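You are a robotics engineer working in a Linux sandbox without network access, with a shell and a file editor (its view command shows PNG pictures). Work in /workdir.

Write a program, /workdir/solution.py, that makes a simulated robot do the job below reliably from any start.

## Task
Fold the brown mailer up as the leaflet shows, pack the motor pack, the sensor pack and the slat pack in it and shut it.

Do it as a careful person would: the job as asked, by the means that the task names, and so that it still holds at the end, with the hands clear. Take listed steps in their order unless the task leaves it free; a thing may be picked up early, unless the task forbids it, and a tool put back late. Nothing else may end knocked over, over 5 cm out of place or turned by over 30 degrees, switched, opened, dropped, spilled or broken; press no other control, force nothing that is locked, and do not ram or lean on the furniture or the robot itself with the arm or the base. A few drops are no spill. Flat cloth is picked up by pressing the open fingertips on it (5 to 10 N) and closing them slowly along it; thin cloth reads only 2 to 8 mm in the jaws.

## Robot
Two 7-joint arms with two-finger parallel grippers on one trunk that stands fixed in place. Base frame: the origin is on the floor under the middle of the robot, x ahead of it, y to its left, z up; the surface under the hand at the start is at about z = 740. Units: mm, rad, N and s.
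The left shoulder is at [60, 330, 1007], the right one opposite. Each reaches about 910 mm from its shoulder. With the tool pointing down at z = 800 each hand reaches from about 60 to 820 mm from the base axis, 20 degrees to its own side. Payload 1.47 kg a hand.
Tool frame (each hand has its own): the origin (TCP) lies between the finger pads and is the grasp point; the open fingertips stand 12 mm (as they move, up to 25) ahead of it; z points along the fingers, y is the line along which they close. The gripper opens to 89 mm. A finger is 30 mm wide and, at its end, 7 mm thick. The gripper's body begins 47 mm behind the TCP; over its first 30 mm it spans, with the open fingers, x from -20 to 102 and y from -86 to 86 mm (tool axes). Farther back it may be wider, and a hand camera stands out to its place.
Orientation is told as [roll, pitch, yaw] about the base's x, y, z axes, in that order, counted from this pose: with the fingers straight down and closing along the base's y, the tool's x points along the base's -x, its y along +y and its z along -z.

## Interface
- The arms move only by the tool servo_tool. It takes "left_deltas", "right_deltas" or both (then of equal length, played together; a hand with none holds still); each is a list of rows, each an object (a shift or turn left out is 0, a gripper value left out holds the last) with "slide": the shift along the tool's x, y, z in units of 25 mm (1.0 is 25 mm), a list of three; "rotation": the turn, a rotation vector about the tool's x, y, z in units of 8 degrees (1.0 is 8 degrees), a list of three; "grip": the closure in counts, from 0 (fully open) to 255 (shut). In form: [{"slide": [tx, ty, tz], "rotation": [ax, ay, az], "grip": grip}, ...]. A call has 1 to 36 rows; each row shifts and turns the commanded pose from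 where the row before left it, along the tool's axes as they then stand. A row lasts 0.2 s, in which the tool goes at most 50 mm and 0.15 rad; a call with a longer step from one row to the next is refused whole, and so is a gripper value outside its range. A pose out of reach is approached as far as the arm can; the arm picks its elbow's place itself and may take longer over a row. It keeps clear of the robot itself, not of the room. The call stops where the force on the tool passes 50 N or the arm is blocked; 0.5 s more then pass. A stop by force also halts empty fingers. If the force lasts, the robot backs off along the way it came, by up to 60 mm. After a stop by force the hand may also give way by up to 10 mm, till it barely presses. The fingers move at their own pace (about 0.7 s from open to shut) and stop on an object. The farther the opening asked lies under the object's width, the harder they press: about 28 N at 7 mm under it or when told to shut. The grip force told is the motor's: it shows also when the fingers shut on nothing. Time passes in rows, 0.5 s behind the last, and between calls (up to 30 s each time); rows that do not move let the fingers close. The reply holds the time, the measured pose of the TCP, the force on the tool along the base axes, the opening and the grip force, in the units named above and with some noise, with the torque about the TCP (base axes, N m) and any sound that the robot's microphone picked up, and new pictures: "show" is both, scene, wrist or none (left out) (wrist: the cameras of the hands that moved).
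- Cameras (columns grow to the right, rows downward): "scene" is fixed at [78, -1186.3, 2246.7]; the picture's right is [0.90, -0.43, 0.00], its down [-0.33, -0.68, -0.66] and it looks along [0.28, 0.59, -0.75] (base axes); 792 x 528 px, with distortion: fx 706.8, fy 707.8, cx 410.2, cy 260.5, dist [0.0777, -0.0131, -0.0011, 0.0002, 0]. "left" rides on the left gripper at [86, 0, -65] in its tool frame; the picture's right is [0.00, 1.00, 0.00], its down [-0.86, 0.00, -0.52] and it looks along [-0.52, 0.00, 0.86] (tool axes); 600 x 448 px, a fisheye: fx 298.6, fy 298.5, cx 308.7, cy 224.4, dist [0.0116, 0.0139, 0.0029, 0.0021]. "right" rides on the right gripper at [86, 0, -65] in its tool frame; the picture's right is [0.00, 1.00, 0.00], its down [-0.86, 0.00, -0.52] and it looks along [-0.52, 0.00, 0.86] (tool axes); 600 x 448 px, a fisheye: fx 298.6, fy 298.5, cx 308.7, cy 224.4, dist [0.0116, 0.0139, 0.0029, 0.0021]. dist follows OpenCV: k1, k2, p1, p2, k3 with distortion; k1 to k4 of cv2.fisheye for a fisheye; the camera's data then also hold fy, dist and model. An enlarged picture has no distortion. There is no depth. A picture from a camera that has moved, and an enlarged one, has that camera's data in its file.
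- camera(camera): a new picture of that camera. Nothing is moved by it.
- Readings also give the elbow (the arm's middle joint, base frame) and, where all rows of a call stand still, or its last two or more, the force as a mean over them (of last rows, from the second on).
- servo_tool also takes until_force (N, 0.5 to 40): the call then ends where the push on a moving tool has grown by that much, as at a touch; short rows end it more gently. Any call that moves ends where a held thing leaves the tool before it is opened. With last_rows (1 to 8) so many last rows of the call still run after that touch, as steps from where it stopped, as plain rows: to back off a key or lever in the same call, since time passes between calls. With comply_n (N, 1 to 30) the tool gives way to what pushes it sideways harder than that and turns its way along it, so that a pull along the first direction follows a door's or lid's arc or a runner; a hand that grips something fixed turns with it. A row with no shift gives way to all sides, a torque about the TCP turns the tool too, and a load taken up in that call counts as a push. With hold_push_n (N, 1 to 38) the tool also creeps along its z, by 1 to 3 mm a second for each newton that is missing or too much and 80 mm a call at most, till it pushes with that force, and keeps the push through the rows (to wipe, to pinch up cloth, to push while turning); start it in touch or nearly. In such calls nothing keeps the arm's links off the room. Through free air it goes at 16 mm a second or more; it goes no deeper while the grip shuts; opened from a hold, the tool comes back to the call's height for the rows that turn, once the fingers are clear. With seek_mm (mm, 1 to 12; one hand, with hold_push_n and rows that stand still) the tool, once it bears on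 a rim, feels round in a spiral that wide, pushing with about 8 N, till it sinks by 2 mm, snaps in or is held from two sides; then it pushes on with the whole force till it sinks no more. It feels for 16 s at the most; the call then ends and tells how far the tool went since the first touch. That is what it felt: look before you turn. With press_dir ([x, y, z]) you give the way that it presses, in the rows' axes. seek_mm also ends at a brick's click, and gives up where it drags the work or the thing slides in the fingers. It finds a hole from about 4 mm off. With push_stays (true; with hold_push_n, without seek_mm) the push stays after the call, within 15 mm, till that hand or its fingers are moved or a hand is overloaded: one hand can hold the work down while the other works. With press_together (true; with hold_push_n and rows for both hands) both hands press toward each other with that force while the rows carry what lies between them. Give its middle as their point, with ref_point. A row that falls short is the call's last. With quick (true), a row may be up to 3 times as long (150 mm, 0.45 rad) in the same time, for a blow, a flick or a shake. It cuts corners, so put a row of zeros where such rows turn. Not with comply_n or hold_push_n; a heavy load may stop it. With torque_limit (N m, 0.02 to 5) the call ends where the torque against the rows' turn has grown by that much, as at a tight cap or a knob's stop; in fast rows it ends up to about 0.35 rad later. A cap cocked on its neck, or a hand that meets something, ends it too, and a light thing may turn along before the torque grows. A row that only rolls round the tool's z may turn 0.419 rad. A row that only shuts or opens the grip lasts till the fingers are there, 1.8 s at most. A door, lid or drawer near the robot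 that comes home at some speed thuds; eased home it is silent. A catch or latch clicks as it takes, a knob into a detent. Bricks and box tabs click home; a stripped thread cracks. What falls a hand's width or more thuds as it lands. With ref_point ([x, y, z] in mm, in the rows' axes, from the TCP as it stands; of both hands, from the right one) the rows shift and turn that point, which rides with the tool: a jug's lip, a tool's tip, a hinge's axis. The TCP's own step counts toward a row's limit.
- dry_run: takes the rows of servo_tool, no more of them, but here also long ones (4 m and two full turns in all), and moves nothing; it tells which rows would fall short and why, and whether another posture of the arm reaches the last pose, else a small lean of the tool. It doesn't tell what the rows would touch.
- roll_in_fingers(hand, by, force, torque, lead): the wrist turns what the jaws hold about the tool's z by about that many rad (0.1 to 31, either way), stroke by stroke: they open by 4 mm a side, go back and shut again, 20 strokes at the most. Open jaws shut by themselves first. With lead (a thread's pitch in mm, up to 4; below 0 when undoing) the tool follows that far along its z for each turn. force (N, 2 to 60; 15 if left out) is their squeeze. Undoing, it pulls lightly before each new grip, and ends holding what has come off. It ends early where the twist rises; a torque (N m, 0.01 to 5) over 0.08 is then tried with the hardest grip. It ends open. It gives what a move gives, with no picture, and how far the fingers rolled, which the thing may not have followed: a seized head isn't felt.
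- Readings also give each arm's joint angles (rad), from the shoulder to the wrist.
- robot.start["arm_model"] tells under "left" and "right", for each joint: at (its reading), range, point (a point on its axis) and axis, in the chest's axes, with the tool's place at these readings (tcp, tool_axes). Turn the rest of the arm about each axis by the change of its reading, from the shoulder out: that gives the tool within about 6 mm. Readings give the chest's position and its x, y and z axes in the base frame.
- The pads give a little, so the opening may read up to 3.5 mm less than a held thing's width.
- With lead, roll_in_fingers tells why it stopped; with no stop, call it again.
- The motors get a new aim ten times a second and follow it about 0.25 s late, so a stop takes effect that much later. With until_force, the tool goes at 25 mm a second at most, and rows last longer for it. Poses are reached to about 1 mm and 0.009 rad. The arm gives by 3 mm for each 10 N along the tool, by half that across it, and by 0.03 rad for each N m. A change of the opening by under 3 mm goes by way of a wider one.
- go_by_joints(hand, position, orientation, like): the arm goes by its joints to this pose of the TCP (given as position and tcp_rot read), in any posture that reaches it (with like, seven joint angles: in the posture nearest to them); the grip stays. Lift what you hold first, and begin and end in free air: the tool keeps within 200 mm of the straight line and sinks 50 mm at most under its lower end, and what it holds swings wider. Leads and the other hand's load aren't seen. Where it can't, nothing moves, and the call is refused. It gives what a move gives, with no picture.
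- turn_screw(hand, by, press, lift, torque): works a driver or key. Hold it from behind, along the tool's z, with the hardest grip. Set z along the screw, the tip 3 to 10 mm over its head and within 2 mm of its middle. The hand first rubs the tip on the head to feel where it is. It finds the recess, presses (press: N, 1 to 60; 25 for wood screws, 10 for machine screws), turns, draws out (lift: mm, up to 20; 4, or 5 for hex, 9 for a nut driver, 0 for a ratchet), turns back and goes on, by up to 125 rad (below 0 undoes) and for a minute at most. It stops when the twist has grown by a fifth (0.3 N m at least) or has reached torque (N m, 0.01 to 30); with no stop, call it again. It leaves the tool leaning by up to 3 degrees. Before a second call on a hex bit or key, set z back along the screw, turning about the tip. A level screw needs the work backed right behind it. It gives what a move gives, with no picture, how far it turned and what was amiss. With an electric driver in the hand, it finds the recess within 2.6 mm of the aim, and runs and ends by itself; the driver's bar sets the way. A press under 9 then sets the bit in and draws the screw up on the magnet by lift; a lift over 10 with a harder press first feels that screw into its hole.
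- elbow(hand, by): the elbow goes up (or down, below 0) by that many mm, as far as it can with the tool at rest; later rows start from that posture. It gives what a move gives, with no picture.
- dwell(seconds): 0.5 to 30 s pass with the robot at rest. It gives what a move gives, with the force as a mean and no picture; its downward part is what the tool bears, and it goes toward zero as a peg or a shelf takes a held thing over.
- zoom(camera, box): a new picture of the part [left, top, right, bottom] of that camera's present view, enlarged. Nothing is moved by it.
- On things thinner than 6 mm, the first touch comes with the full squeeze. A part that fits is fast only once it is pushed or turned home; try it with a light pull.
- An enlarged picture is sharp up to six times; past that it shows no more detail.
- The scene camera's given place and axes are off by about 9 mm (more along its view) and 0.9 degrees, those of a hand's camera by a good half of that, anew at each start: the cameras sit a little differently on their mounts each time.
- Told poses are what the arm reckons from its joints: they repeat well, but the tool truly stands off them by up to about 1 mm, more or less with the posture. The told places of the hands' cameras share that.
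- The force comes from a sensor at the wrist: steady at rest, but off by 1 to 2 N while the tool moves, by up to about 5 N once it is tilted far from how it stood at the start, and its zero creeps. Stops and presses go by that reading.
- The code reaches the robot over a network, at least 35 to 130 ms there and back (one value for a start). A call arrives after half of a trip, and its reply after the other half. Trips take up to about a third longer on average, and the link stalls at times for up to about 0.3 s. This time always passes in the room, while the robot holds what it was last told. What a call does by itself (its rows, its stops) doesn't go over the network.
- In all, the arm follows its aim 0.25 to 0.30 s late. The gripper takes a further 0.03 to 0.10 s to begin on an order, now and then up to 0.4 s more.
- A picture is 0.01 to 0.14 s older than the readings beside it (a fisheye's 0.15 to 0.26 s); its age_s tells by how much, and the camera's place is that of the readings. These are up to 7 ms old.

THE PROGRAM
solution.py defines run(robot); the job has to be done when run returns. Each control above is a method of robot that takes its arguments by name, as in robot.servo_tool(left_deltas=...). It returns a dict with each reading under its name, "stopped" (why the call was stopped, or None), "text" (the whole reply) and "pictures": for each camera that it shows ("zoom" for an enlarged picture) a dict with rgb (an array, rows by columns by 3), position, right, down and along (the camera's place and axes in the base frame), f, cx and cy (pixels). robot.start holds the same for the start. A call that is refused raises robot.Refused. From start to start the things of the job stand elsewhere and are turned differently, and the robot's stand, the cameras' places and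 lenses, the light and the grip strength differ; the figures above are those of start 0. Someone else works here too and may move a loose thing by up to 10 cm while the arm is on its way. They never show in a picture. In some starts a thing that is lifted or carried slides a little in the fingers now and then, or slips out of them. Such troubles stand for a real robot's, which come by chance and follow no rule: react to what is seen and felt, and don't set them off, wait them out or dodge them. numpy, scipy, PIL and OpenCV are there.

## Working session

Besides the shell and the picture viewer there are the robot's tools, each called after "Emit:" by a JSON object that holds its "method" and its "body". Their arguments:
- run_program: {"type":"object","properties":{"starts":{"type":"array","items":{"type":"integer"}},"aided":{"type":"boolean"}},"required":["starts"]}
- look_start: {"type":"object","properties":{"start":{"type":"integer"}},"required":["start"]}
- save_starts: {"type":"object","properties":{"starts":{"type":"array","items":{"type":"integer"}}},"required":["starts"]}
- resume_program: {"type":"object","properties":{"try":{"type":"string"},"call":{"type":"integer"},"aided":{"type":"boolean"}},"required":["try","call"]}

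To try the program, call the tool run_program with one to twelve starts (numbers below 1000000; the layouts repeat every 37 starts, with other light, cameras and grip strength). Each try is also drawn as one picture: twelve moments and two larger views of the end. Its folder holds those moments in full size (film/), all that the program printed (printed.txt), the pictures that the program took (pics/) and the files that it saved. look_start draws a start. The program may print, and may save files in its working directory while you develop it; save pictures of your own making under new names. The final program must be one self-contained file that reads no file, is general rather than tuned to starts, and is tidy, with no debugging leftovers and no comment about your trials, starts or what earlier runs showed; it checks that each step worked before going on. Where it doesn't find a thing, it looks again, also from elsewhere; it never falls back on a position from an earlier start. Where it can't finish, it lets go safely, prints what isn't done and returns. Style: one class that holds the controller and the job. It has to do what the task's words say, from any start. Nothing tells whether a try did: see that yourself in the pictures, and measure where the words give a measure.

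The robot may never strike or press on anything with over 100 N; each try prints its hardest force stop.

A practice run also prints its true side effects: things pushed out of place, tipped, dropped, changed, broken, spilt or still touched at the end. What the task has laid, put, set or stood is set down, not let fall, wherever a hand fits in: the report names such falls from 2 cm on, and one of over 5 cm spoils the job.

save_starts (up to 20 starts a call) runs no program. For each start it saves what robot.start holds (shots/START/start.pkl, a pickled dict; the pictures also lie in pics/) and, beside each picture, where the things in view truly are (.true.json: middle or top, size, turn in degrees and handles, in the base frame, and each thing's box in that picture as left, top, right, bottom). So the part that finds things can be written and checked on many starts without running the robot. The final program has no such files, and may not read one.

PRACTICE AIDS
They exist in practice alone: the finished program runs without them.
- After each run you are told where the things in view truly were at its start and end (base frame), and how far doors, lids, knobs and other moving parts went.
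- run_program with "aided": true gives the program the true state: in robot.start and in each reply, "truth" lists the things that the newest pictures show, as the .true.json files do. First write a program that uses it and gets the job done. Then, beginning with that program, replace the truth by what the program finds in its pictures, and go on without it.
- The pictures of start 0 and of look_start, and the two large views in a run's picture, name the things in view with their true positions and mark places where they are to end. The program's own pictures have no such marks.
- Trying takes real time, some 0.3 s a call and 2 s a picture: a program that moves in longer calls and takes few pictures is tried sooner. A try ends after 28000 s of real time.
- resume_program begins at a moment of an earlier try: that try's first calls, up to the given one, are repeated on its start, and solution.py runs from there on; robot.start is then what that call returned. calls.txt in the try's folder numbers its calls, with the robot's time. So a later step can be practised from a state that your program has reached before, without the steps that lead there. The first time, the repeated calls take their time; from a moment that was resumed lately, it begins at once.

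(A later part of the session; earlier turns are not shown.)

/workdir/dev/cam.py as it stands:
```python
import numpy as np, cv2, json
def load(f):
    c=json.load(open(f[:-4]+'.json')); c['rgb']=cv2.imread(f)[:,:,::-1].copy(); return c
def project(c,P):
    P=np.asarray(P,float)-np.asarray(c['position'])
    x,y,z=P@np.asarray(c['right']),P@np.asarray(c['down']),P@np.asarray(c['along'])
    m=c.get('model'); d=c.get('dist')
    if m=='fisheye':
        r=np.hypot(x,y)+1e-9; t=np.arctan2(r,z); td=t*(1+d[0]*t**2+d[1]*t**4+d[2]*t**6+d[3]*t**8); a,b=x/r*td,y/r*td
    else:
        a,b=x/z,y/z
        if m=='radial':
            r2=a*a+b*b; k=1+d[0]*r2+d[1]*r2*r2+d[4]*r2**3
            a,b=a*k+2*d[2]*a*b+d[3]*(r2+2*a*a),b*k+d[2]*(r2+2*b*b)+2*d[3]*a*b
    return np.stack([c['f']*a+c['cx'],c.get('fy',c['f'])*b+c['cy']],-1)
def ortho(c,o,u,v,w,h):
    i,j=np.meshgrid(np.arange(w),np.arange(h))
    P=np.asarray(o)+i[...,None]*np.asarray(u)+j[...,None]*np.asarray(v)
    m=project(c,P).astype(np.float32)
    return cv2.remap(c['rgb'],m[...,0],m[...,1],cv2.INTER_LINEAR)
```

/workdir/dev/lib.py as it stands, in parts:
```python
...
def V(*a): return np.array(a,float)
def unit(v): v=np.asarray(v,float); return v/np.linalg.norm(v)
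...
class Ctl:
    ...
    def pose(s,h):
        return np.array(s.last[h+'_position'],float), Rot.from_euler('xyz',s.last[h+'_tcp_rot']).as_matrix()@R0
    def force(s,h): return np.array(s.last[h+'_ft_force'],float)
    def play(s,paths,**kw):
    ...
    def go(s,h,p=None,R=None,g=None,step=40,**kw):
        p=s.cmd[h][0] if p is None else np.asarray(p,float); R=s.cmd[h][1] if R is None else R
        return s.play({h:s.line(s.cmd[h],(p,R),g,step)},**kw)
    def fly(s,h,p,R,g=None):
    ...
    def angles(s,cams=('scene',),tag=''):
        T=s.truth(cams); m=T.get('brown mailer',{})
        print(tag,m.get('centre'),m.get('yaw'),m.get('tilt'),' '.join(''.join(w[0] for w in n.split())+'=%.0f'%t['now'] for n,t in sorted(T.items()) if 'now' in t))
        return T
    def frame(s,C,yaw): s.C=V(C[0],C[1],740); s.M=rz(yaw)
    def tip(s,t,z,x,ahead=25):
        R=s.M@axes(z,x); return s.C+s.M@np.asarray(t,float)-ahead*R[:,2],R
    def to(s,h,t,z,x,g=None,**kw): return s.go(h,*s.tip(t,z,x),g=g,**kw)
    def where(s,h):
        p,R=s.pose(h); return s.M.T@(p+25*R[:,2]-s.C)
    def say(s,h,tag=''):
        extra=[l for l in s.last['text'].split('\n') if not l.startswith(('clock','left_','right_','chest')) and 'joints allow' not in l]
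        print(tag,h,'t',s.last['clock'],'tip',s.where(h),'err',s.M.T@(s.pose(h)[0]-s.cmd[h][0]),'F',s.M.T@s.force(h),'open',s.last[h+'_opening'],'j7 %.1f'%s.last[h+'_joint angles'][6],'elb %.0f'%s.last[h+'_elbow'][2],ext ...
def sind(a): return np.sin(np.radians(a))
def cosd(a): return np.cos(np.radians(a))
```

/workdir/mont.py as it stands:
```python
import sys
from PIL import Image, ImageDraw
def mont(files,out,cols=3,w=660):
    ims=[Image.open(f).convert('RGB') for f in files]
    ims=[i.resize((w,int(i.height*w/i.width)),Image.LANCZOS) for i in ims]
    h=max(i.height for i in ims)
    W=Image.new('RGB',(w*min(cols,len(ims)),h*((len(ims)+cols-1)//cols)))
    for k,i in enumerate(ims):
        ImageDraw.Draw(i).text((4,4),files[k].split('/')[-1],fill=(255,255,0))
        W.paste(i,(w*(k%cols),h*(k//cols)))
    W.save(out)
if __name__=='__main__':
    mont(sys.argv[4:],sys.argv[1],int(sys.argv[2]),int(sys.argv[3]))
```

View /workdir/pics/a.png

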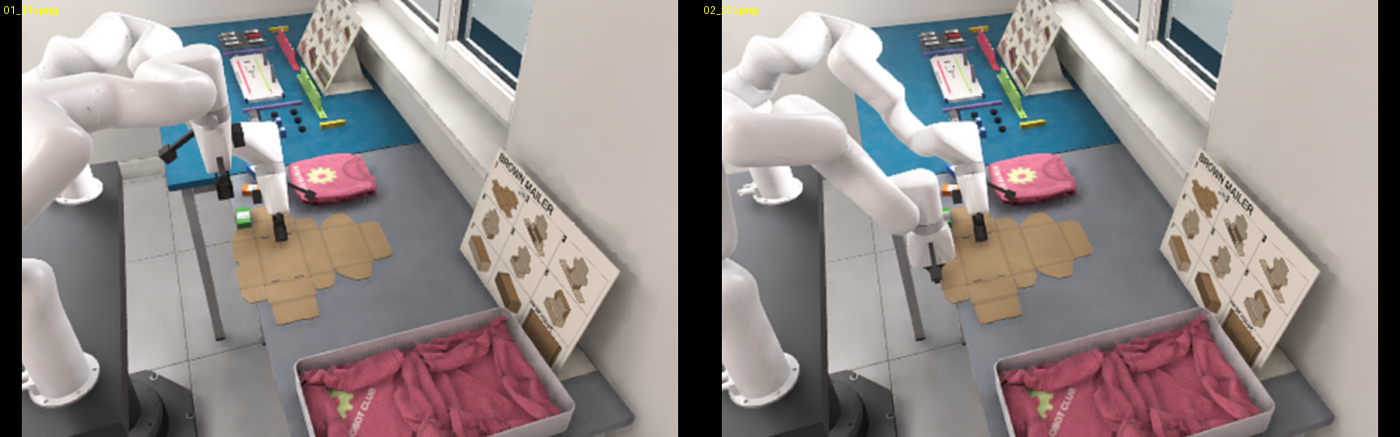

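```bash
cd /workdir && python3 - <<'E'
s=open('dev/lib.py').read()
s=s.replace('''    def where(s,h):''','''    def sync(s,h): s.cmd[h]=s.pose(h)
    def press(s,h,d,f,n=5,path=None,**kw):
        ok=s.play({h:path or [(*s.cmd[h],None)]*n},hold_push_n=f,press_dir=(s.cmd[h][1].T@s.M@unit(d)).tolist(),**kw); return ok
    def where(s,h):''')
open('dev/lib.py','w').write(s)
E
cat > dev/e2.py <<'E'
def run(robot):
    c=Ctl(robot); c.frame((544,-111.6),-92.4)
    zl,xl=(sind(35),0,-cosd(35)),(0,1,0)
    c.fly('left',*c.tip((-55,10,150),zl,xl),255); c.sync('left')
    c.to('left',(-55,10,8),zl,xl)
    c.press('left',(0,0,-1),20,push_stays=True); c.say('left')
    D=(0,0,-1); xr=(1,0,0)
    c.fly('right',*c.tip((50,-140,150),D,xr),255)
    c.to('right',(50,-130,10),D,xr); c.sync('right')
    c.to('right',(50,-123,0.5),D,xr); c.say('right')
    c.press('right',(0,1,0),4); c.say('right'); c.say('left'); c.sync('right')
    t0=c.where('right')
    r=60.4
    for a0,a1 in((0,10),(10,30),(30,60)):
        t0=c.where('right')-V(0,r*(1-cosd(a0)),r*sind(a0))
        c.press('right',(0,cosd(a0),-sind(a0)),4,path=[(*c.tip(t0+V(0,r*(1-cosd(a)),r*sind(a)),D,xr),None) for a in np.arange(a0,a1+.1,2)]); c.say('right'); c.angles(('scene',),a1); c.sync('right')
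    zr=(0,sind(30),-cosd(30))
    def arc(b): return c.tip(V(50,-54-45*cosd(b)-1.4*sind(b)-6,1.4+45*sind(b)-1.4*cosd(b)),zr,xr)
    c.to('right',(50,-150,40),zr,xr,step=10); c.angles(('right',),'free')
    for a in (90,110,130,150):
        c.go('right',*arc(20),step=10)
        c.play({'right':[(*arc(b),None) for b in np.arange(20,a+.1,5)]})
        c.last=robot.dwell(seconds=1); c.say('right'); c.angles(('scene',),f'held {a}')
        c.play({'right':[(*arc(b),None) for b in np.arange(a,40,-10)]})
        c.to('right',(50,-150,40),zr,xr,step=10); c.angles(('right',),'free')
        c.last=robot.dwell(seconds=20); c.say('right'); c.angles(('right',),'later')
E
cat dev/lib.py dev/e2.py > solution.py
```

```text
(no output)
```

Emit:
{"method": "run_program", "body": {"starts": [31], "aided": true}}

```text
start 31: the program ran to its end; ended at 167 s after 51 calls; force stops 0; side effects: mailer is still touched; picture: runs/007_start31/film.png
truly, at the start (base frame, mm): brown mailer middle [544.0, -112.0, 741.0], turned -92.0 degrees; motor pack middle [556.0, 264.0, 753.0], turned -161.0 degrees; brown mailer inside top [548.0, -112.0, 743.0], turned -92.0 degrees; sensor pack middle [478.0, 60.0, 750.0], turned 175.0 degrees; slat pack middle [524.0, 177.0, 750.0], turned -113.0 degrees; brown mailer right front ear middle [456.0, -217.0, 741.0], turned to -0.0 degrees (shut 90.0, open 0.0); brown mailer front wall middle [460.0, -108.0, 741.0], turned to -0.0 degrees (shut 90.0, open 0.0); brown mailer right outer wall middle [539.0, -230.0, 741.0], turned to -0.0 degrees (shut 90.0, open 0.0); brown mailer right wall top middle [537.0, -264.0, 741.0], turned to 0.0 degrees (shut 90.0, open 0.0); brown mailer right inner wall middle [536.0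, -297.0, 741.0], turned to 0.0 degrees (shut 90.0, open 0.0); brown mailer left front ear middle [465.0, 1.0, 741.0], turned to -0.0 degrees (shut 90.0, open 0.0); brown mailer right back ear middle [622.0, -224.0, 741.0], turned to 0.0 degrees (shut 90.0, open 0.0); brown mailer back wall middle [628.0, -115.0, 741.0], turned to -0.0 degrees (shut 90.0, open 0.0); brown mailer left outer wall middle [549.0, 7.0, 741.0], turned to -0.0 degrees (shut 90.0, open 0.0); brown mailer left wall top middle [550.0, 41.0, 741.0], turned to 0.0 degrees (shut 90.0, open 0.0); brown mailer left inner wall middle [552.0, 74.0, 741.0], turned to 0.0 degrees (shut 90.0, open 0.0)
truly, at the end (base frame, mm): brown mailer middle [547.0, -114.0, 741.0], turned -93.0 degrees; motor pack middle [556.0, 264.0, 753.0], turned -161.0 degrees; brown mailer inside top [551.0, -114.0, 743.0], turned -93.0 degrees; sensor pack middle [478.0, 60.0, 750.0], turned 175.0 degrees; slat pack middle [524.0, 177.0, 750.0], turned -113.0 degrees; brown mailer left outer wall middle [553.0, 5.0, 742.0], turned to 0.1 degrees (shut 90.0, open 0.0); brown mailer left back ear middle [636.0, -10.0, 742.0], turned to 0.0 degrees (shut 90.0, open 0.0); brown mailer left wall top middle [555.0, 39.0, 742.0], turned to -0.0 degrees (shut 90.0, open 0.0); brown mailer back wall middle [632.0, -118.0, 741.0], turned to 0.0 degrees (shut 90.0, open 0.0); brown mailer left front ear middle [470.0, -1.0, 742.0], turned to 0.1 degrees (shut 90.0, open 0.0); brown mailer front wall middle [463.0, -110.0, 742.0], turned to 0.0 degrees (shut 90.0, open 0.0); brown mailer right front ear middle [459.0, -218.0, 742.0], turned to 0.0 degrees (shut 90.0, open 0.0); brown mailer left inner wall middle [557.0, 72.0, 742.0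], turned to -0.0 degrees (shut 90.0, open 0.0); brown mailer left lid wing middle [720.0, -23.0, 741.0], turned to 0.0 degrees (shut 90.0, open 0.0); brown mailer lid middle [715.0, -122.0, 742.0], turned to -0.0 degrees (shut 90.0, open 0.0); brown mailer right outer wall middle [541.0, -233.0, 742.0], turned to 0.0 degrees (shut 90.0, open 0.0)
truly, parts that move: brown mailer right front ear turns from 90 (shut) to 0 (open) degrees: -0 at the start, -0 to -0 on the way, 0 at the end; brown mailer front wall turns from 90 (shut) to 0 (open) degrees: -0 at the start, -0.1 to -0 on the way, 0 at the end; brown mailer right outer wall turns from 90 (shut) to 0 (open) degrees: -0 at the start, -0 to 0.1 on the way, 0 at the end; brown mailer right wall top turns from 90 (shut) to 0 (open) degrees: 0 at the start, 0 to 0 on the way, -0 at the end; brown mailer right inner wall turns from 90 (shut) to 0 (open) degrees: 0 at the start, 0 to 0 on the way, 0 at the end; brown mailer left front ear turns from 90 (shut) to 0 (open) degrees: -0 at the start, -0 to 0.1 on the way, 0.1 at the end; brown mailer right back ear turns from 90 (shut) to 0 (open) degrees: 0 at the start, 0 to 0.1 on the way, 0 at the end; brown mailer back wall turns from 90 (shut) to 0 (open) degrees: -0 at the start, -0 to -0 on the way, 0 at the end
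1284 
30 [546.0, -113.0, 741.0] -93.0 0 bw=0 fw=0 lbe=0 lfe=0 liw=-0 llw=0 low=0 lwt=-0 rfe=0 row=0 rwt=-0
 right t 28.3 tip [ 49.8 -44.5  41.1] err [-0.2 15.7 -8.8] F [-0.   0.1 -0.1] open 0.0 j7 1.9 elb 1277 
60 [546.0, -113.0, 741.0] -93.0 0 bw=0 fw=0 lbe=0 lfe=0 liw=-0 low=0 lwt=-0 rbe=0 rfe=0 row=0 rwt=-0
free [547.0, -113.0, 741.0] -93.0 0 bw=0 fw=0 lbe=0 lfe=0 liw=-0 llw=0 low=0 lwt=-0 l=-0 rfe=0 row=0
 right t 39.6 tip [ 50.1 -61.9  45.8] err [-0.  -0.5 -0.7] F [-0.1 -0.3  0.5] open 0.0 j7 1.7 elb 1273 
held 90 [547.0, -114.0, 741.0] -93.0 0 bw=0 fw=0 lbe=0 lfe=0 liw=-0 llw=0 low=0 lwt=-0 rfe=0 row=0 rwt=-0
free [547.0, -114.0, 741.0] -93.0 0 bw=0 fw=0 lbe=0 lfe=0 liw=-0 llw=0 low=0 lwt=-0 l=-0 rfe=0 row=0
 right t 64.1 tip [  50.3 -149.7   39.2] err [ 0.1  0.3 -0.9] F [-0.2 -0.2  0.3] open 0.0 j7 1.7 elb 1276 
later [547.0, -114.0, 741.0] -93.0 0 bw=0 fw=0 lbe=0 lfe=0 liw=-0 llw=0 low=0 lwt=-0 l=-0 rfe=0 row=0
 right t 72.1 tip [ 50.  -45.7  43.6] err [-0.1  0.3 -0.6] F [-0.3 -0.3  0.4] open 0.0 j7 1.7 elb 1270 
held 110 [547.0, -114.0, 741.0] -93.0 0 bw=0 fw=0 lbe=0 lfe=0 liw=-0 llw=0 low=0 lwt=-0 rfe=0 row=0 rwt=-0
free [547.0, -114.0, 741.0] -93.0 0 bw=0 fw=0 lbe=0 lfe=0 liw=-0 llw=0 low=0 lwt=-0 l=-0 rfe=0 row=0
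 right t 97.1 tip [  50.  -149.9   39.2] err [-0.2  0.  -0.9] F [-0.1 -0.5  0.4] open 0.0 j7 1.7 elb 1275 
later [547.0, -114.0, 741.0] -93.0 0 bw=0 fw=0 lbe=0 lfe=0 liw=-0 llw=0 low=0 lwt=-0 l=-0 rfe=0 row=0
 right t 105.9 tip [ 49.5 -32.5  36.1] err [-0.7 -0.3 -0.7] F [ 0.  -0.3  0.6] open 0.0 j7 1.7 elb 1266 
held 130 [547.0, -114.0, 741.0] -93.0 0 bw=0 fw=0 lbe=0 lfe=0 liw=-0 low=0 lwt=-0 rbe=0 rfe=0 row=0 rwt=-0
free [547.0, -114.0, 741.0] -93.0 0 bw=0 fw=0 lbe=0 lfe=0 liw=-0 llw=0 low=0 lwt=-0 l=-0 rfe=0 row=0
 right t 131.2 tip [  49.5 -149.8   38.7] err [-0.7  0.2 -1.4] F [ 0.1 -0.3  0.6] open 0.0 j7 1.7 elb 1275 
later [547.0, -114.0, 741.0] -93.0 0 bw=0 fw=0 lbe=0 lfe=0 liw=-0 llw=0 low=0 lwt=-0 l=-0 rfe=0 row=0
 right t 140.8 tip [ 49.9 -21.9  24. ] err [-0.2 -0.2 -1.2] F [ 0.3 -0.4  0.5] open 0.0 j7 1.7 elb 1260 
held 150 [547.0, -114.0, 741.0] -93.0 0 bw=0 fw=0 lbe=0 lfe=0 liw=-0 low=0 lwt=-0 rbe=0 rfe=0 row=0 rwt=-0
free [547.0, -114.0, 741.0] -93.0 0 bw=0 fw=0 lbe=0 lfe=0 liw=-0 llw=0 low=0 lwt=-0 l=-0 rfe=0 row=0
 right t 166.4 tip [  50.2 -149.9   38.6] err [ 0.   0.1 -1.5] F [ 0.  -0.4  0.5] open 0.0 j7 1.7 elb 1275 
later [547.0, -114.0, 741.0] -93.0 0 bw=0 fw=0 lbe=0 lfe=0 liw=-0 llw=0 low=0 lwt=-0 l=-0 rfe=0 row=0
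```

```bash
cd /workdir; head -12 runs/007_start31/printed.txt
```

```text
 left t 8.2 tip [-53.7  12.1   2.8] err [ 1.   2.  -5.4] F [-3.9 -7.2 19.3] open 0.0 j7 -0.5 elb 1196 
 right t 17.9 tip [  49.9 -122.1    0.4] err [-0.1  0.9 -0.1] F [0.1 0.1 0.1] open 0.0 j7 2.0 elb 1286 
 right t 19.6 tip [  49.  -114.4    2.2] err [-1.   8.5  1.7] F [-0.  -2.3  3.5] open 0.0 j7 2.0 elb 1284 
 left t 19.6 tip [-53.5  12.7   2.9] err [ 1.2  2.6 -5.4] F [-2.8 -5.6 19.7] open 0.0 j7 -0.5 elb 1196 
 right t 21.4 tip [  49.7 -107.5   11.1] err [ 0.8  6.1 -1.6] F [0.2 0.3 0. ] open 0.0 j7 2.0 elb 1285 
10 [546.0, -113.0, 741.0] -93.0 0 bw=0 fw=0 lbe=0 lfe=0 liw=-0 llw=0 low=0 lwt=-0 rfe=0 row=0 rwt=-0
 right t 24.4 tip [ 50.  -82.2  27.8] err [ 0.3 18.2 -3. ] F [ 0.1 -0.3  0. ] open 0.0 j7 2.0 elb 1284 
30 [546.0, -113.0, 741.0] -93.0 0 bw=0 fw=0 lbe=0 lfe=0 liw=-0 llw=0 low=0 lwt=-0 rfe=0 row=0 rwt=-0
 right t 28.3 tip [ 49.8 -44.5  41.1] err [-0.2 15.7 -8.8] F [-0.   0.1 -0.1] open 0.0 j7 1.9 elb 1277 
60 [546.0, -113.0, 741.0] -93.0 0 bw=0 fw=0 lbe=0 lfe=0 liw=-0 low=0 lwt=-0 rbe=0 rfe=0 row=0 rwt=-0
free [547.0, -113.0, 741.0] -93.0 0 bw=0 fw=0 lbe=0 lfe=0 liw=-0 llw=0 low=0 lwt=-0 l=-0 rfe=0 row=0
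 right t 39.6 tip [ 50.1 -61.9  45.8] err [-0.  -0.5 -0.7] F [-0.1 -0.3  0.5] open 0.0 j7 1.7 elb 1273 
```

Emit:
{"method": "save_starts", "body": {"starts": [68,105,142,179]}}

```text
shots/68: start.pkl, pics/000_scene.true.json, pics/000_right.true.json, pics/000_left.true.json
shots/105: start.pkl, pics/000_scene.true.json, pics/000_right.true.json, pics/000_left.true.json
shots/142: start.pkl, pics/000_scene.true.json, pics/000_right.true.json, pics/000_left.true.json
shots/179: start.pkl, pics/000_scene.true.json, pics/000_right.true.json, pics/000_left.true.json
```

```bash
cd /workdir && python3 - <<'E'
import pickle,json
for s in (31,68,105,142,179):
    d=pickle.load(open(f'shots/{s}/start.pkl','rb'))
    t=json.load(open(f'shots/{s}/pics/000_scene.true.json'))['things']
    print(s,d['pictures']['scene']['f'],d['pictures']['right']['f'],d['left_position'],d['right_position'],t[0]['centre'],t[0]['yaw'],d['arm_model']['left']['point'][0],d['chest position'])
E
```

```text
31 706.8 298.6 [415.8, 204.4, 1081.2] [431.7, -168.0, 1041.9] [544.0, -112.0, 741.0] -92.0 [60.0, 330.0, 0.0] [-0.1, -0.0, 1007.0]
68 631.1 298.6 [471.5, 181.9, 978.5] [436.6, -153.5, 1055.0] [544.0, -112.0, 741.0] -92.0 [60.0, 330.0, 0.0] [-0.0, -0.0, 1007.0]
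105 706.8 298.6 [414.3, 206.9, 1066.2] [420.0, -194.2, 1023.5] [544.0, -112.0, 741.0] -92.0 [60.0, 330.0, 0.0] [-0.0, 0.1, 1007.3]
142 706.8 298.6 [445.6, 243.1, 1080.6] [439.8, -144.8, 1016.7] [544.0, -112.0, 741.0] -92.0 [60.0, 330.0, 0.0] [-0.1, -0.1, 1007.0]
179 596.6 298.6 [456.9, 210.9, 987.2] [433.8, -161.6, 1000.6] [544.0, -112.0, 741.0] -92.0 [60.0, 330.0, 0.0] [-0.1, -0.0, 1007.0]
```

```bash
cd /workdir && cat >> dev/lib.py <<'E'
import builtins
def print(*a):
    with open('log.txt','a') as f: builtins.print(*a,file=f)
def variant(robot):
    K=np.array([[415.8,204.4,1081.2],[471.5,181.9,978.5],[414.3,206.9,1066.2],[445.6,243.1,1080.6],[456.9,210.9,987.2]])
    return int(np.argmin(np.linalg.norm(K-robot.start['left_position'],axis=1)))
E
cat > dev/e3.py <<'E'
D=(0,0,-1)
def hold(c,at=(-55,10)):
    zl,xl=(sind(35),0,-cosd(35)),(0,1,0)
    c.fly('left',*c.tip((*at,100),zl,xl),255); c.sync('left')
    c.to('left',(*at,8),zl,xl)
    c.press('left',(0,0,-1),20,push_stays=True); c.say('left')
def A(c,robot):
    hold(c); xr=(1,0,0); zr=(0,sind(40),-cosd(40))
    c.fly('right',*c.tip((50,-150,100),zr,xr),255); c.sync('right')
    c.to('right',(50,-140,-10),zr,xr); c.to('right',(50,-108,-10),zr,xr,step=10); c.say('right')
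    c.to('right',(50,-105,15),zr,xr,step=5); c.say('right')
    def arc(b): return c.tip(V(50,-54-45*cosd(b)-1.4*sind(b)-4,1.4+45*sind(b)-1.4*cosd(b)),zr,xr)
    last=30
    for a in (45,90,120,150):
        c.play({'right':[(*arc(b),None) for b in list(np.arange(last,a+.1,7.5))+[a]*4]}); c.say('right'); print(c.last['right_moment']); c.angles(('scene',),f'held {a}')
        last=max(a-75,15)
        c.play({'right':[(*arc(b),None) for b in list(np.arange(a,last-.1,-15))+[last]*3]}); c.say('right'); print(c.last['right_moment']); c.angles(('scene',),'free')
    c.last=robot.dwell(seconds=15); c.angles(('scene',),'later')
def B(c,robot):
    h='right'; xr=(0,1,0)
    c.fly(h,*c.tip((260,60,100),D,xr),255); c.sync(h)
    def touch(z,x,g=255,z0=12):
        c.to(h,(260,60,z0),z,x,g); c.sync(h); c.press(h,D,3,n=7); c.say(h,str(np.round(z,2).tolist())+str(g)); c.sync(h); c.to(h,(260,60,z0+5),z,x)
    for t in (0,10,20,35,50): touch((-sind(t),0,-cosd(t)),xr,z0=6+t/8)
    for t in (10,25,45): touch((0,sind(t),-cosd(t)),xr,z0=8+t/4)
    touch(D,xr,170,z0=5); touch(D,xr,85,z0=5); touch(D,xr,0,z0=-5)
def C(c,robot):
    hold(c,(0,0)); h='right'
    # pad face against the right inner wall's edge
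    x=(0,1,0); t=3; z=(-sind(t),0,-cosd(t))
    def P(e):
        p,R=c.tip(e,z,x,ahead=12); return p-44.4*R[:,1]*np.sign((c.M.T@R[:,1])[0]),R
    c.fly(h,*P((230,0,80)),0); c.sync(h); c.go(h,*P((225,0,5)))
    c.press(h,D,2); c.say(h); c.sync(h)
    for k in range(16):
        c.go(h,c.cmd[h][0]+c.M@V(-1 if k else -6,0,0)); c.say(h)
        if (c.M.T@c.force(h))[0]>6: break
    for k in range(6):
        c.go(h,c.cmd[h][0]+c.M@V(-0.1*k*(k+1)/2,0,1+k),step=1); c.say(h)
    c.angles(('scene',),'lift')
def run(robot):
    c=Ctl(robot); c.frame((544,-111.6),-92.4)
    [A,B,C][variant(robot)](c,robot)
E
cat dev/lib.py dev/e3.py > solution.py
```

```text
(no output)
```

Emit:
{"method": "run_program", "body": {"starts": [31,68,105], "aided": true}}

```text
start 31: the program ran to its end; ended at 56 s after 25 calls; force stops 0; side effects: mailer is still touched; picture: runs/009_start31/film.png
truly, at the start (base frame, mm): brown mailer middle [544.0, -112.0, 741.0], turned -92.0 degrees; motor pack middle [556.0, 264.0, 753.0], turned -161.0 degrees; brown mailer inside top [548.0, -112.0, 743.0], turned -92.0 degrees; sensor pack middle [478.0, 60.0, 750.0], turned 175.0 degrees; slat pack middle [524.0, 177.0, 750.0], turned -113.0 degrees; brown mailer right front ear middle [456.0, -217.0, 741.0], turned to -0.0 degrees (shut 90.0, open 0.0); brown mailer front wall middle [460.0, -108.0, 741.0], turned to -0.0 degrees (shut 90.0, open 0.0); brown mailer right outer wall middle [539.0, -230.0, 741.0], turned to -0.0 degrees (shut 90.0, open 0.0); brown mailer right wall top middle [537.0, -264.0, 741.0], turned to 0.0 degrees (shut 90.0, open 0.0); brown mailer right inner wall middle [536.0, -297.0, 741.0], turned to 0.0 degrees (shut 90.0, open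 0.0); brown mailer left front ear middle [465.0, 1.0, 741.0], turned to -0.0 degrees (shut 90.0, open 0.0); brown mailer right back ear middle [622.0, -224.0, 741.0], turned to 0.0 degrees (shut 90.0, open 0.0); brown mailer back wall middle [628.0, -115.0, 741.0], turned to -0.0 degrees (shut 90.0, open 0.0); brown mailer left outer wall middle [549.0, 7.0, 741.0], turned to -0.0 degrees (shut 90.0, open 0.0); brown mailer left wall top middle [550.0, 41.0, 741.0], turned to 0.0 degrees (shut 90.0, open 0.0); brown mailer left inner wall middle [552.0, 74.0, 741.0], turned to 0.0 degrees (shut 90.0, open 0.0)
truly, at the end (base frame, mm): brown mailer middle [552.0, -115.0, 741.0], turned -91.0 degrees; motor pack middle [556.0, 264.0, 753.0], turned -161.0 degrees; brown mailer inside top [556.0, -115.0, 743.0], turned -91.0 degrees; sensor pack middle [478.0, 60.0, 750.0], turned 175.0 degrees; slat pack middle [524.0, 177.0, 750.0], turned -113.0 degrees; brown mailer left outer wall middle [553.0, 4.0, 741.0], turned to 0.0 degrees (shut 90.0, open 0.0); brown mailer front wall middle [489.0, -114.0, 770.0], turned to 71.8 degrees (shut 90.0, open 0.0); brown mailer right front ear middle [487.0, -222.0, 769.0], turned to -1.2 degrees (shut 90.0, open 0.0); brown mailer left front ear middle [490.0, -5.0, 769.0], turned to -1.2 degrees (shut 90.0, open 0.0); brown mailer left back ear middle [636.0, -7.0, 742.0], turned to 0.0 degrees (shut 90.0, open 0.0); brown mailer left wall top middle [554.0, 38.0, 742.0], turned to -0.0 degrees (shut 90.0, open 0.0); brown mailer back wall middle [637.0, -116.0, 741.0], turned to 0.0 degrees (shut 90.0, open 0.0); brown mailer left inner wall middle [554.0, 72.0, 742.0], turned to -0.0 degrees (shut 90.0, open 0.0); brown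 mailer right outer wall middle [551.0, -234.0, 742.0], turned to 0.0 degrees (shut 90.0, open 0.0); brown mailer right wall top middle [550.0, -267.0, 742.0], turned to -0.0 degrees (shut 90.0, open 0.0); brown mailer left lid wing middle [721.0, -17.0, 742.0], turned to 0.0 degrees (shut 90.0, open 0.0)
truly, parts that move: brown mailer right front ear turns from 90 (shut) to 0 (open) degrees: -0 at the start, -2.2 to 0.1 on the way, -1.2 at the end; brown mailer front wall turns from 90 (shut) to 0 (open) degrees: -0 at the start, -0.1 to 135.6 on the way, 71.8 at the end; brown mailer right outer wall turns from 90 (shut) to 0 (open) degrees: -0 at the start, -0 to 0.2 on the way, 0 at the end; brown mailer right wall top turns from 90 (shut) to 0 (open) degrees: 0 at the start, 0 to 0 on the way, -0 at the end; brown mailer right inner wall turns from 90 (shut) to 0 (open) degrees: 0 at the start, 0 to 0 on the way, 0 at the end; brown mailer left front ear turns from 90 (shut) to 0 (open) degrees: -0 at the start, -2.2 to 0.1 on the way, -1.2 at the end; brown mailer right back ear turns from 90 (shut) to 0 (open) degrees: 0 at the start, 0 to 0.2 on the way, 0.2 at the end; brown mailer back wall turns from 90 (shut) to 0 (open) degrees: -0 at the start, -0 to -0 on the way, 0 at the end

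start 68: the program ran to its end; ended at 52 s after 34 calls; force stops 0; side effects: none; picture: runs/009_start68/film.png
truly, at the start (base frame, mm): brown mailer middle [544.0, -112.0, 741.0], turned -92.0 degrees; motor pack middle [556.0, 264.0, 753.0], turned -161.0 degrees; brown mailer inside top [548.0, -112.0, 743.0], turned -92.0 degrees; sensor pack middle [478.0, 60.0, 750.0], turned 175.0 degrees; slat pack middle [524.0, 177.0, 750.0], turned -113.0 degrees; brown mailer left inner wall middle [552.0, 74.0, 741.0], turned to 0.0 degrees (shut 90.0, open 0.0); brown mailer left wall top middle [550.0, 41.0, 741.0], turned to 0.0 degrees (shut 90.0, open 0.0); brown mailer left front ear middle [465.0, 1.0, 741.0], turned to -0.0 degrees (shut 90.0, open 0.0); brown mailer left outer wall middle [549.0, 7.0, 741.0], turned to -0.0 degrees (shut 90.0, open 0.0); brown mailer front wall middle [460.0, -108.0, 741.0], turned to -0.0 degrees (shut 90.0, open 0.0); brown mailer right front ear middle [456.0, -217.0, 741.0], turned to -0.0 degrees (shut 90.0, open 0.0); brown mailer right outer wall middle [539.0, -230.0, 741.0], turned to -0.0 degrees (shut 90.0, open 0.0); brown mailer left back ear middle [631.0, -7.0, 741.0], turned to 0.0 degrees (shut 90.0, open 0.0); brown mailer right wall top middle [537.0, -264.0, 741.0], turned to 0.0 degrees (shut 90.0, open 0.0); folded pink t-shirt middle [750.0, 147.0, 771.0], turned -89.0 degrees; brown mailer right inner wall middle [536.0, -297.0, 741.0], turned to 0.0 degrees (shut 90.0, open 0.0)
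truly, at the end (base frame, mm): brown mailer middle [544.0, -112.0, 742.0], turned -92.0 degrees; motor pack middle [556.0, 264.0, 753.0], turned -161.0 degrees; brown mailer inside top [548.0, -112.0, 743.0], turned -92.0 degrees; sensor pack middle [478.0, 60.0, 750.0], turned 175.0 degrees; slat pack middle [524.0, 177.0, 750.0], turned -113.0 degrees; brown mailer right inner wall middle [536.0, -298.0, 742.0], turned to 0.0 degrees (shut 90.0, open 0.0); brown mailer right wall top middle [537.0, -264.0, 742.0], turned to -0.0 degrees (shut 90.0, open 0.0); brown mailer right back ear middle [622.0, -224.0, 741.0], turned to 0.0 degrees (shut 90.0, open 0.0); brown mailer right outer wall middle [539.0, -231.0, 742.0], turned to 0.0 degrees (shut 90.0, open 0.0); brown mailer right lid wing middle [707.0, -218.0, 742.0], turned to 0.0 degrees (shut 90.0, open 0.0); brown mailer right front ear middle [456.0, -217.0, 742.0], turned to -0.0 degrees (shut 90.0, open 0.0); brown mailer back wall middle [628.0, -115.0, 741.0], turned to 0.0 degrees (shut 90.0, open 0.0); brown mailer left inner wall middle [552.0, 74.0, 742.0], turned to -0.0 degrees (shut 90.0, open 0.0); pink t-shirt middle [625.0, -647.0, 760.0], its own corners (two of the hem, then the upper outer ends) [[724.0, -712.0, 796.0], [724.0, -656.0, 749.0], [703.0, -558.0, 781.0], [562.0, -775.0, 779.0]], the middle of its top edge [497.0, -542.0, 772.0], 33% lying open; brown mailer lid middle [711.0, -119.0, 742.0], turned to -0.0 degrees (shut 90.0, open 0.0); brown mailer left wall top middle [550.0, 41.0, 742.0], turned to -0.0 degrees (shut 90.0, open 0.0)
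truly, parts that move: brown mailer left inner wall turns from 90 (shut) to 0 (open) degrees: 0 at the start, 0 to 0 on the way, -0 at the end; brown mailer left wall top turns from 90 (shut) to 0 (open) degrees: 0 at the start, 0 to 0 on the way, -0 at the end; brown mailer left front ear turns from 90 (shut) to 0 (open) degrees: -0 at the start, -0 to -0 on the way, -0 at the end; brown mailer left outer wall turns from 90 (shut) to 0 (open) degrees: -0 at the start, -0 to -0 on the way, -0 at the end; brown mailer front wall turns from 90 (shut) to 0 (open) degrees: -0 at the start, -0 to -0 on the way, -0 at the end; brown mailer right front ear turns from 90 (shut) to 0 (open) degrees: -0 at the start, -0 to -0 on the way, -0 at the end; brown mailer right outer wall turns from 90 (shut) to 0 (open) degrees: -0 at the start, -0 to -0 on the way, 0 at the end; brown mailer left back ear turns from 90 (shut) to 0 (open) degrees: 0 at the start, 0 to 0 on the way, 0 at the end

start 105: the program ran to its end; ended at 31 s after 20 calls; force stops 0; side effects: mailer is still touched; mailer right inner is still touched; picture: runs/009_start105/film.png
truly, at the start (base frame, mm): brown mailer middle [544.0, -112.0, 741.0], turned -92.0 degrees; motor pack middle [556.0, 264.0, 753.0], turned -161.0 degrees; brown mailer inside top [548.0, -112.0, 743.0], turned -92.0 degrees; sensor pack middle [478.0, 60.0, 750.0], turned 175.0 degrees; slat pack middle [524.0, 177.0, 750.0], turned -113.0 degrees; brown mailer right front ear middle [456.0, -217.0, 741.0], turned to -0.0 degrees (shut 90.0, open 0.0); brown mailer front wall middle [460.0, -108.0, 741.0], turned to -0.0 degrees (shut 90.0, open 0.0); brown mailer right outer wall middle [539.0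, -230.0, 741.0], turned to -0.0 degrees (shut 90.0, open 0.0); brown mailer right wall top middle [537.0, -264.0, 741.0], turned to 0.0 degrees (shut 90.0, open 0.0); brown mailer right inner wall middle [536.0, -297.0, 741.0], turned to 0.0 degrees (shut 90.0, open 0.0); brown mailer left front ear middle [465.0, 1.0, 741.0], turned to -0.0 degrees (shut 90.0, open 0.0); brown mailer right back ear middle [622.0, -224.0, 741.0], turned to 0.0 degrees (shut 90.0, open 0.0); brown mailer back wall middle [628.0, -115.0, 741.0], turned to -0.0 degrees (shut 90.0, open 0.0); brown mailer left outer wall middle [549.0, 7.0, 741.0], turned to -0.0 degrees (shut 90.0, open 0.0); brown mailer left inner wall middle [552.0, 74.0, 741.0], turned to 0.0 degrees (shut 90.0, open 0.0); brown mailer left wall top middle [550.0, 41.0, 741.0], turned to 0.0 degrees (shut 90.0, open 0.0)
truly, at the end (base frame, mm): brown mailer middle [546.0, -113.0, 741.0], turned -93.0 degrees; motor pack middle [556.0, 264.0, 753.0], turned -161.0 degrees; brown mailer inside top [550.0, -113.0, 743.0], turned -93.0 degrees; sensor pack middle [478.0, 60.0, 750.0], turned 175.0 degrees; slat pack middle [524.0, 177.0, 750.0], turned -113.0 degrees; brown mailer right inner wall middle [538.0, -297.0, 752.0], turned to 9.6 degrees (shut 90.0, open 0.0); brown mailer right wall top middle [539.0, -266.0, 742.0], turned to 9.3 degrees (shut 90.0, open 0.0); brown mailer right outer wall middle [541.0, -232.0, 741.0], turned to 0.0 degrees (shut 90.0, open 0.0); brown mailer front wall middle [462.0, -109.0, 741.0], turned to 0.0 degrees (shut 90.0, open 0.0); brown mailer back wall middle [631.0, -117.0, 741.0], turned to 0.0 degrees (shut 90.0, open 0.0); brown mailer right front ear middle [458.0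, -218.0, 742.0], turned to 0.0 degrees (shut 90.0, open 0.0); brown mailer left outer wall middle [552.0, 6.0, 741.0], turned to 0.0 degrees (shut 90.0, open 0.0); brown mailer right back ear middle [624.0, -226.0, 742.0], turned to 0.0 degrees (shut 90.0, open 0.0); brown mailer left back ear middle [634.0, -9.0, 742.0], turned to 0.0 degrees (shut 90.0, open 0.0); brown mailer left front ear middle [468.0, -1.0, 742.0], turned to 0.0 degrees (shut 90.0, open 0.0); brown mailer left wall top middle [553.0, 39.0, 742.0], turned to -0.0 degrees (shut 90.0, open 0.0)
truly, parts that move: brown mailer right front ear turns from 90 (shut) to 0 (open) degrees: -0 at the start, -0 to -0 on the way, 0 at the end; brown mailer front wall turns from 90 (shut) to 0 (open) degrees: -0 at the start, -0 to -0 on the way, 0 at the end; brown mailer right outer wall turns from 90 (shut) to 0 (open) degrees: -0 at the start, -0 to 0.2 on the way, 0 at the end; brown mailer right wall top turns from 90 (shut) to 0 (open) degrees: 0 at the start, 0 to 9.3 on the way, 9.3 at the end; brown mailer right inner wall turns from 90 (shut) to 0 (open) degrees: 0 at the start, 0 to 9.6 on the way, 9.6 at the end; brown mailer left front ear turns from 90 (shut) to 0 (open) degrees: -0 at the start, -0 to -0 on the way, 0 at the end; brown mailer right back ear turns from 90 (shut) to 0 (open) degrees: 0 at the start, 0 to 0 on the way, 0 at the end; brown mailer back wall turns from 90 (shut) to 0 (open) degrees: -0 at the start, -0 to -0 on the way, 0 at the end
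```

```bash
cd /workdir; for d in $(ls -d runs/* | tail -3); do echo $d; cat $d/log.txt; done
```

```text
runs/009_start105
 left t 8.1 tip [0.7 1.9 3.9] err [ 0.5  1.8 -4.3] F [-4.1 -5.8 20.3] open 0.0 j7 -0.3 elb 1190 
IK right [ 2.1 -2.  -1.1  2.1 -1.8  2.2  0.9] 17.944431714911907
 right t 15.9 tip [179.8  -0.5 -10. ] err [-0.1 -0.4 -4.3] F [ 0.  -0.4  1.3] open 88.8 j7 -0.4 elb 1236 
 right t 16.7 tip [174.1  -0.6 -10.2] err [ 0.2 -0.1 -0.2] F [ 1.4 -0.3  2.2] open 88.8 j7 -0.4 elb 1236 
 right t 17.5 tip [172.7  -1.  -10.1] err [-0.1 -0.5 -0.1] F [-0.1 -0.1  0. ] open 88.8 j7 -0.4 elb 1236 
 right t 18.4 tip [172.5  -0.6 -10.2] err [ 0.6 -0.2 -0.2] F [ 1.4 -0.3  1.6] open 88.8 j7 -0.4 elb 1236 
 right t 19.2 tip [172.4  -0.5 -10.3] err [ 1.5 -0.1 -0.3] F [ 2.5 -0.5  2.2] open 88.8 j7 -0.4 elb 1236 
 right t 20.0 tip [172.4  -0.5 -10.4] err [ 2.4 -0.1 -0.4] F [4.1 0.8 1.6] open 88.8 j7 -0.4 elb 1236 
 right t 20.9 tip [172.1  -0.5 -10.3] err [ 3.1 -0.1 -0.3] F [5.3 0.1 2. ] open 88.8 j7 -0.4 elb 1236 
 right t 21.7 tip [172.1  -0.4 -10.4] err [ 4.1 -0.  -0.4] F [ 6.3 -0.5  2.3] open 88.8 j7 -0.4 elb 1235 
 right t 22.6 tip [172.1  -0.5 -10.1] err [ 4.1 -0.1 -1.1] F [6.7 1.7 0.1] open 88.8 j7 -0.4 elb 1236 
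 right t 23.8 tip [171.9  -0.4  -8. ] err [ 4.1 -0.  -1. ] F [6.6 0.3 0.2] open 88.8 j7 -0.4 elb 1237 
 right t 25.2 tip [171.5  -0.5  -5.1] err [ 4.  -0.1 -1.1] F [7.  1.6 0.1] open 88.8 j7 -0.4 elb 1238 
 right t 27.0 tip [171.1  -0.4  -1.2] err [ 4.1  0.  -1.2] F [8.1 1.1 0.5] open 89.1 j7 -0.4 elb 1240 
 right t 28.9 tip [169.8  -0.3   4.8] err [ 3.9  0.1 -0.2] F [8.  1.  0.9] open 89.1 j7 -0.4 elb 1243 
 right t 30.9 tip [168.4  -0.3   9.6] err [ 3.9  0.1 -1.4] F [8.  0.8 1.5] open 89.1 j7 -0.3 elb 1245 
lift [546.0, -113.0, 741.0] -93.0 0 bw=0 fw=0 lbe=0 lfe=0 low=0 lwt=-0 rbe=0 rfe=0 riw=10 row=0 rwt=9
runs/009_start31
 left t 7.9 tip [-54.6  12.2   2.9] err [ 0.2  2.  -5.3] F [-4.7 -5.8 18.9] open 0.0 j7 -0.5 elb 1196 
 right t 13.7 tip [  51.1 -111.3   -9.4] err [ 1.1 -3.2  0.6] F [ 2.2 -6.4  4.9] open 0.0 j7 -1.7 elb 1276 
 right t 15.5 tip [  50.9 -106.    13.9] err [ 0.9 -0.9 -1.1] F [ 1.3 -2.1 -2.8] open 0.0 j7 -1.9 elb 1287 
 right t 17.6 tip [ 51.  -92.2  32. ] err [ 1.  -1.3 -0.2] F [ 1.4 -4.5 -0.8] open 0.0 j7 -2.1 elb 1292 
[-0.07, 0.07, 0.01]
held 45 [551.0, -114.0, 741.0] -91.0 0 bw=0 fw=42 lbe=0 lfe=0 liw=-0 llw=0 low=0 lwt=-0 rfe=0 row=0 rwt=-0
 right t 19.5 tip [  50.1 -103.5   11.8] err [ 0.  -1.6  0.2] F [ 1.5 -4.6  1.7] open 0.0 j7 -1.9 elb 1286 
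[0.01, 0.0, -0.01]
free [551.0, -114.0, 741.0] -91.0 0 bw=0 fw=20 lbe=0 lfe=0 liw=-0 llw=0 low=0 lwt=-0 rfe=0 row=0 rwt=-0
 right t 23.2 tip [ 49.5 -60.   48.3] err [-0.5 -0.6  1.8] F [ 0.4 -4.2  4.6] open 0.0 j7 -2.1 elb 1289 
[-0.03, -0.01, 0.01]
held 90 [552.0, -114.0, 741.0] -91.0 0 bw=0 fw=78 lbe=0 lfe=0 liw=-0 llw=0 low=0 lwt=-0 rfe=0 row=0 rwt=-0
 right t 25.8 tip [  50.7 -104.2   11.1] err [ 0.7 -2.3 -0.5] F [ 0.9 -3.5  2.6] open 0.0 j7 -1.9 elb 1285 
[-0.01, 0.03, -0.03]
free [552.0, -114.0, 741.0] -91.0 0 bw=0 fw=22 lbe=0 lfe=0 liw=-0 llw=0 low=0 lwt=-0 rfe=0 row=0 rwt=-0
 right t 30.3 tip [ 49.9 -37.   42.6] err [-0.  -0.3  1.6] F [-0.6 -3.2  2.6] open 0.0 j7 -2.0 elb 1278 
[0.03, 0.03, 0.03]
held 120 [552.0, -114.0, 741.0] -91.0 0 bw=0 fw=105 lbe=0 lfe=0 liw=-0 llw=0 low=0 lwt=-0 rfe=0 row=0 rwt=-0
 right t 32.9 tip [ 50.1 -91.   32.4] err [ 0.1 -0.1  0.2] F [ 0.1 -0.1  0.5] open 0.0 j7 -2.1 elb 1291 
[0.01, 0.04, -0.01]
free [552.0, -115.0, 741.0] -91.0 0 bw=0 fw=54 lbe=0 lfe=0 liw=-0 llw=0 low=0 lwt=-0 rfe=0 row=0 rwt=-0
 right t 37.4 tip [ 50.1 -19.1  27.5] err [0.1 0.6 2.3] F [ 0.7 -2.3  6.6] open 0.0 j7 -1.9 elb 1266 
[0.06, -0.05, -0.01]
held 150 [552.0, -115.0, 741.0] -91.0 0 bw=0 fw=136 lbe=0 lfe=-2 liw=-0 low=0 lwt=-0 rbe=0 rfe=-2 row=0 rwt=-0
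 right t 40.0 tip [ 50.4 -71.1  44.4] err [ 0.4 -0.1 -0.1] F [ 0.2 -0.1  0.4] open 0.0 j7 -2.1 elb 1290 
[0.02, 0.03, 0.0]
free [552.0, -115.0, 741.0] -91.0 0 bw=0 fw=72 lbe=0 lfe=-1 liw=-0 llw=0 low=0 lwt=-0 rfe=-1 row=0 rwt=-0
later [552.0, -115.0, 741.0] -91.0 0 bw=0 fw=72 lbe=0 lfe=-1 liw=-0 llw=0 low=0 lwt=-0 rfe=-1 row=0 rwt=-0
runs/009_start68
IK right [ 2.4 -2.  -0.7  1.9 -2.1  2.4  0.6] 80.73522830045366
[-0.0, 0.0, -1.0]255 right t 8.3 tip [259.2  59.4  -0.9] err [-0.7  0.1 -7. ] F [-0.1 -0.2  2.6] open 0.0 j7 -0.6 elb 1197 
[-0.17, 0.0, -0.98]255 right t 12.3 tip [260.2  59.7  -0. ] err [ 0.  -1.  -6.8] F [-0.4 -1.2  3. ] open 0.0 j7 -0.7 elb 1203 
[-0.34, 0.0, -0.94]255 right t 16.2 tip [260.2  60.8   0.6] err [ 0.9 -0.2 -6.4] F [-0.6 -1.8  4.5] open 0.0 j7 -0.8 elb 1202 
[-0.57, 0.0, -0.82]255 right t 20.3 tip [259.7  60.4   2. ] err [-0.3 -0.  -6.5] F [-0.6  0.2  3.9] open 0.0 j7 -0.9 elb 1189 
[-0.77, 0.0, -0.64]255 right t 24.2 tip [260.2  59.7   9.1] err [ 0.2 -0.3 -1.2] F [-1.8 -0.5  2.8] open 0.0 j7 -1.0 elb 1166 
[0.0, 0.17, -0.98]255 right t 29.2 tip [259.9  60.1   1.7] err [ 0.9  0.3 -8.7] F [ 0.3 -0.5  0.6] open 0.0 j7 -0.7 elb 1224 
[0.0, 0.42, -0.91]255 right t 33.2 tip [260.   59.8   5.6] err [-0.1  0.3 -9.7] F [-0.2 -0.5  0.5] open 0.0 j7 -1.2 elb 1244 
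[0.0, 0.71, -0.71]255 right t 37.5 tip [259.5  59.9  11.2] err [-0.4 -0.5 -9.1] F [-0.1 -0.4  0.1] open 0.0 j7 -2.3 elb 1237 
[0, 0, -1]170 right t 42.5 tip [260.9  60.1  -0.3] err [-0.   0.4 -5.9] F [ 0.4 -2.   4.5] open 30.1 j7 -0.4 elb 1216 
[0, 0, -1]85 right t 46.8 tip [259.5  60.3  -4. ] err [-0.1  0.1 -6.8] F [ 0.1 -1.3  3.6] open 59.1 j7 -0.4 elb 1215 
[0, 0, -1]0 right t 51.0 tip [259.3  59.4 -10.5] err [-0.1  0.2 -4.4] F [ 0.1 -1.   2.8] open 88.9 j7 -0.4 elb 1212 
```

```bash
cd /workdir
python3 - <<'E'
import sys,glob; sys.path.insert(0,'/workdir/dev')
from cam import *
outs=[]
for s,c in((3,'right'),(3,'left'),(22,'right'),(3,'scene')):
    off=np.array([0,-100 if s==22 else 0,0])
    o=ortho(load(f'/workdir/shots/{s}/pics/000_{c}.png'),np.array([1100,450,740])+off,(0,-1.5,0),(-1.5,0,0),900,560)
    for y in range(-800,450,100):
        cv2.putText(o,str(y),(int((450-y)/1.5)-12,12),0,0.4,(255,255,0))
        for x in range(300,1100,100): cv2.circle(o,(int((450-y)/1.5),int((1100-x)/1.5)),2,(255,255,0),-1)
    for x in range(300,1100,100): cv2.putText(o,str(x),(0,int((1100-x)/1.5)),0,0.4,(255,255,0))
    outs.append(o)
cv2.imwrite('/workdir/pics/a.png',np.vstack([np.hstack(outs[:2]),np.hstack(outs[2:])])[:,:,::-1])
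E
```

```text
(no output)
```

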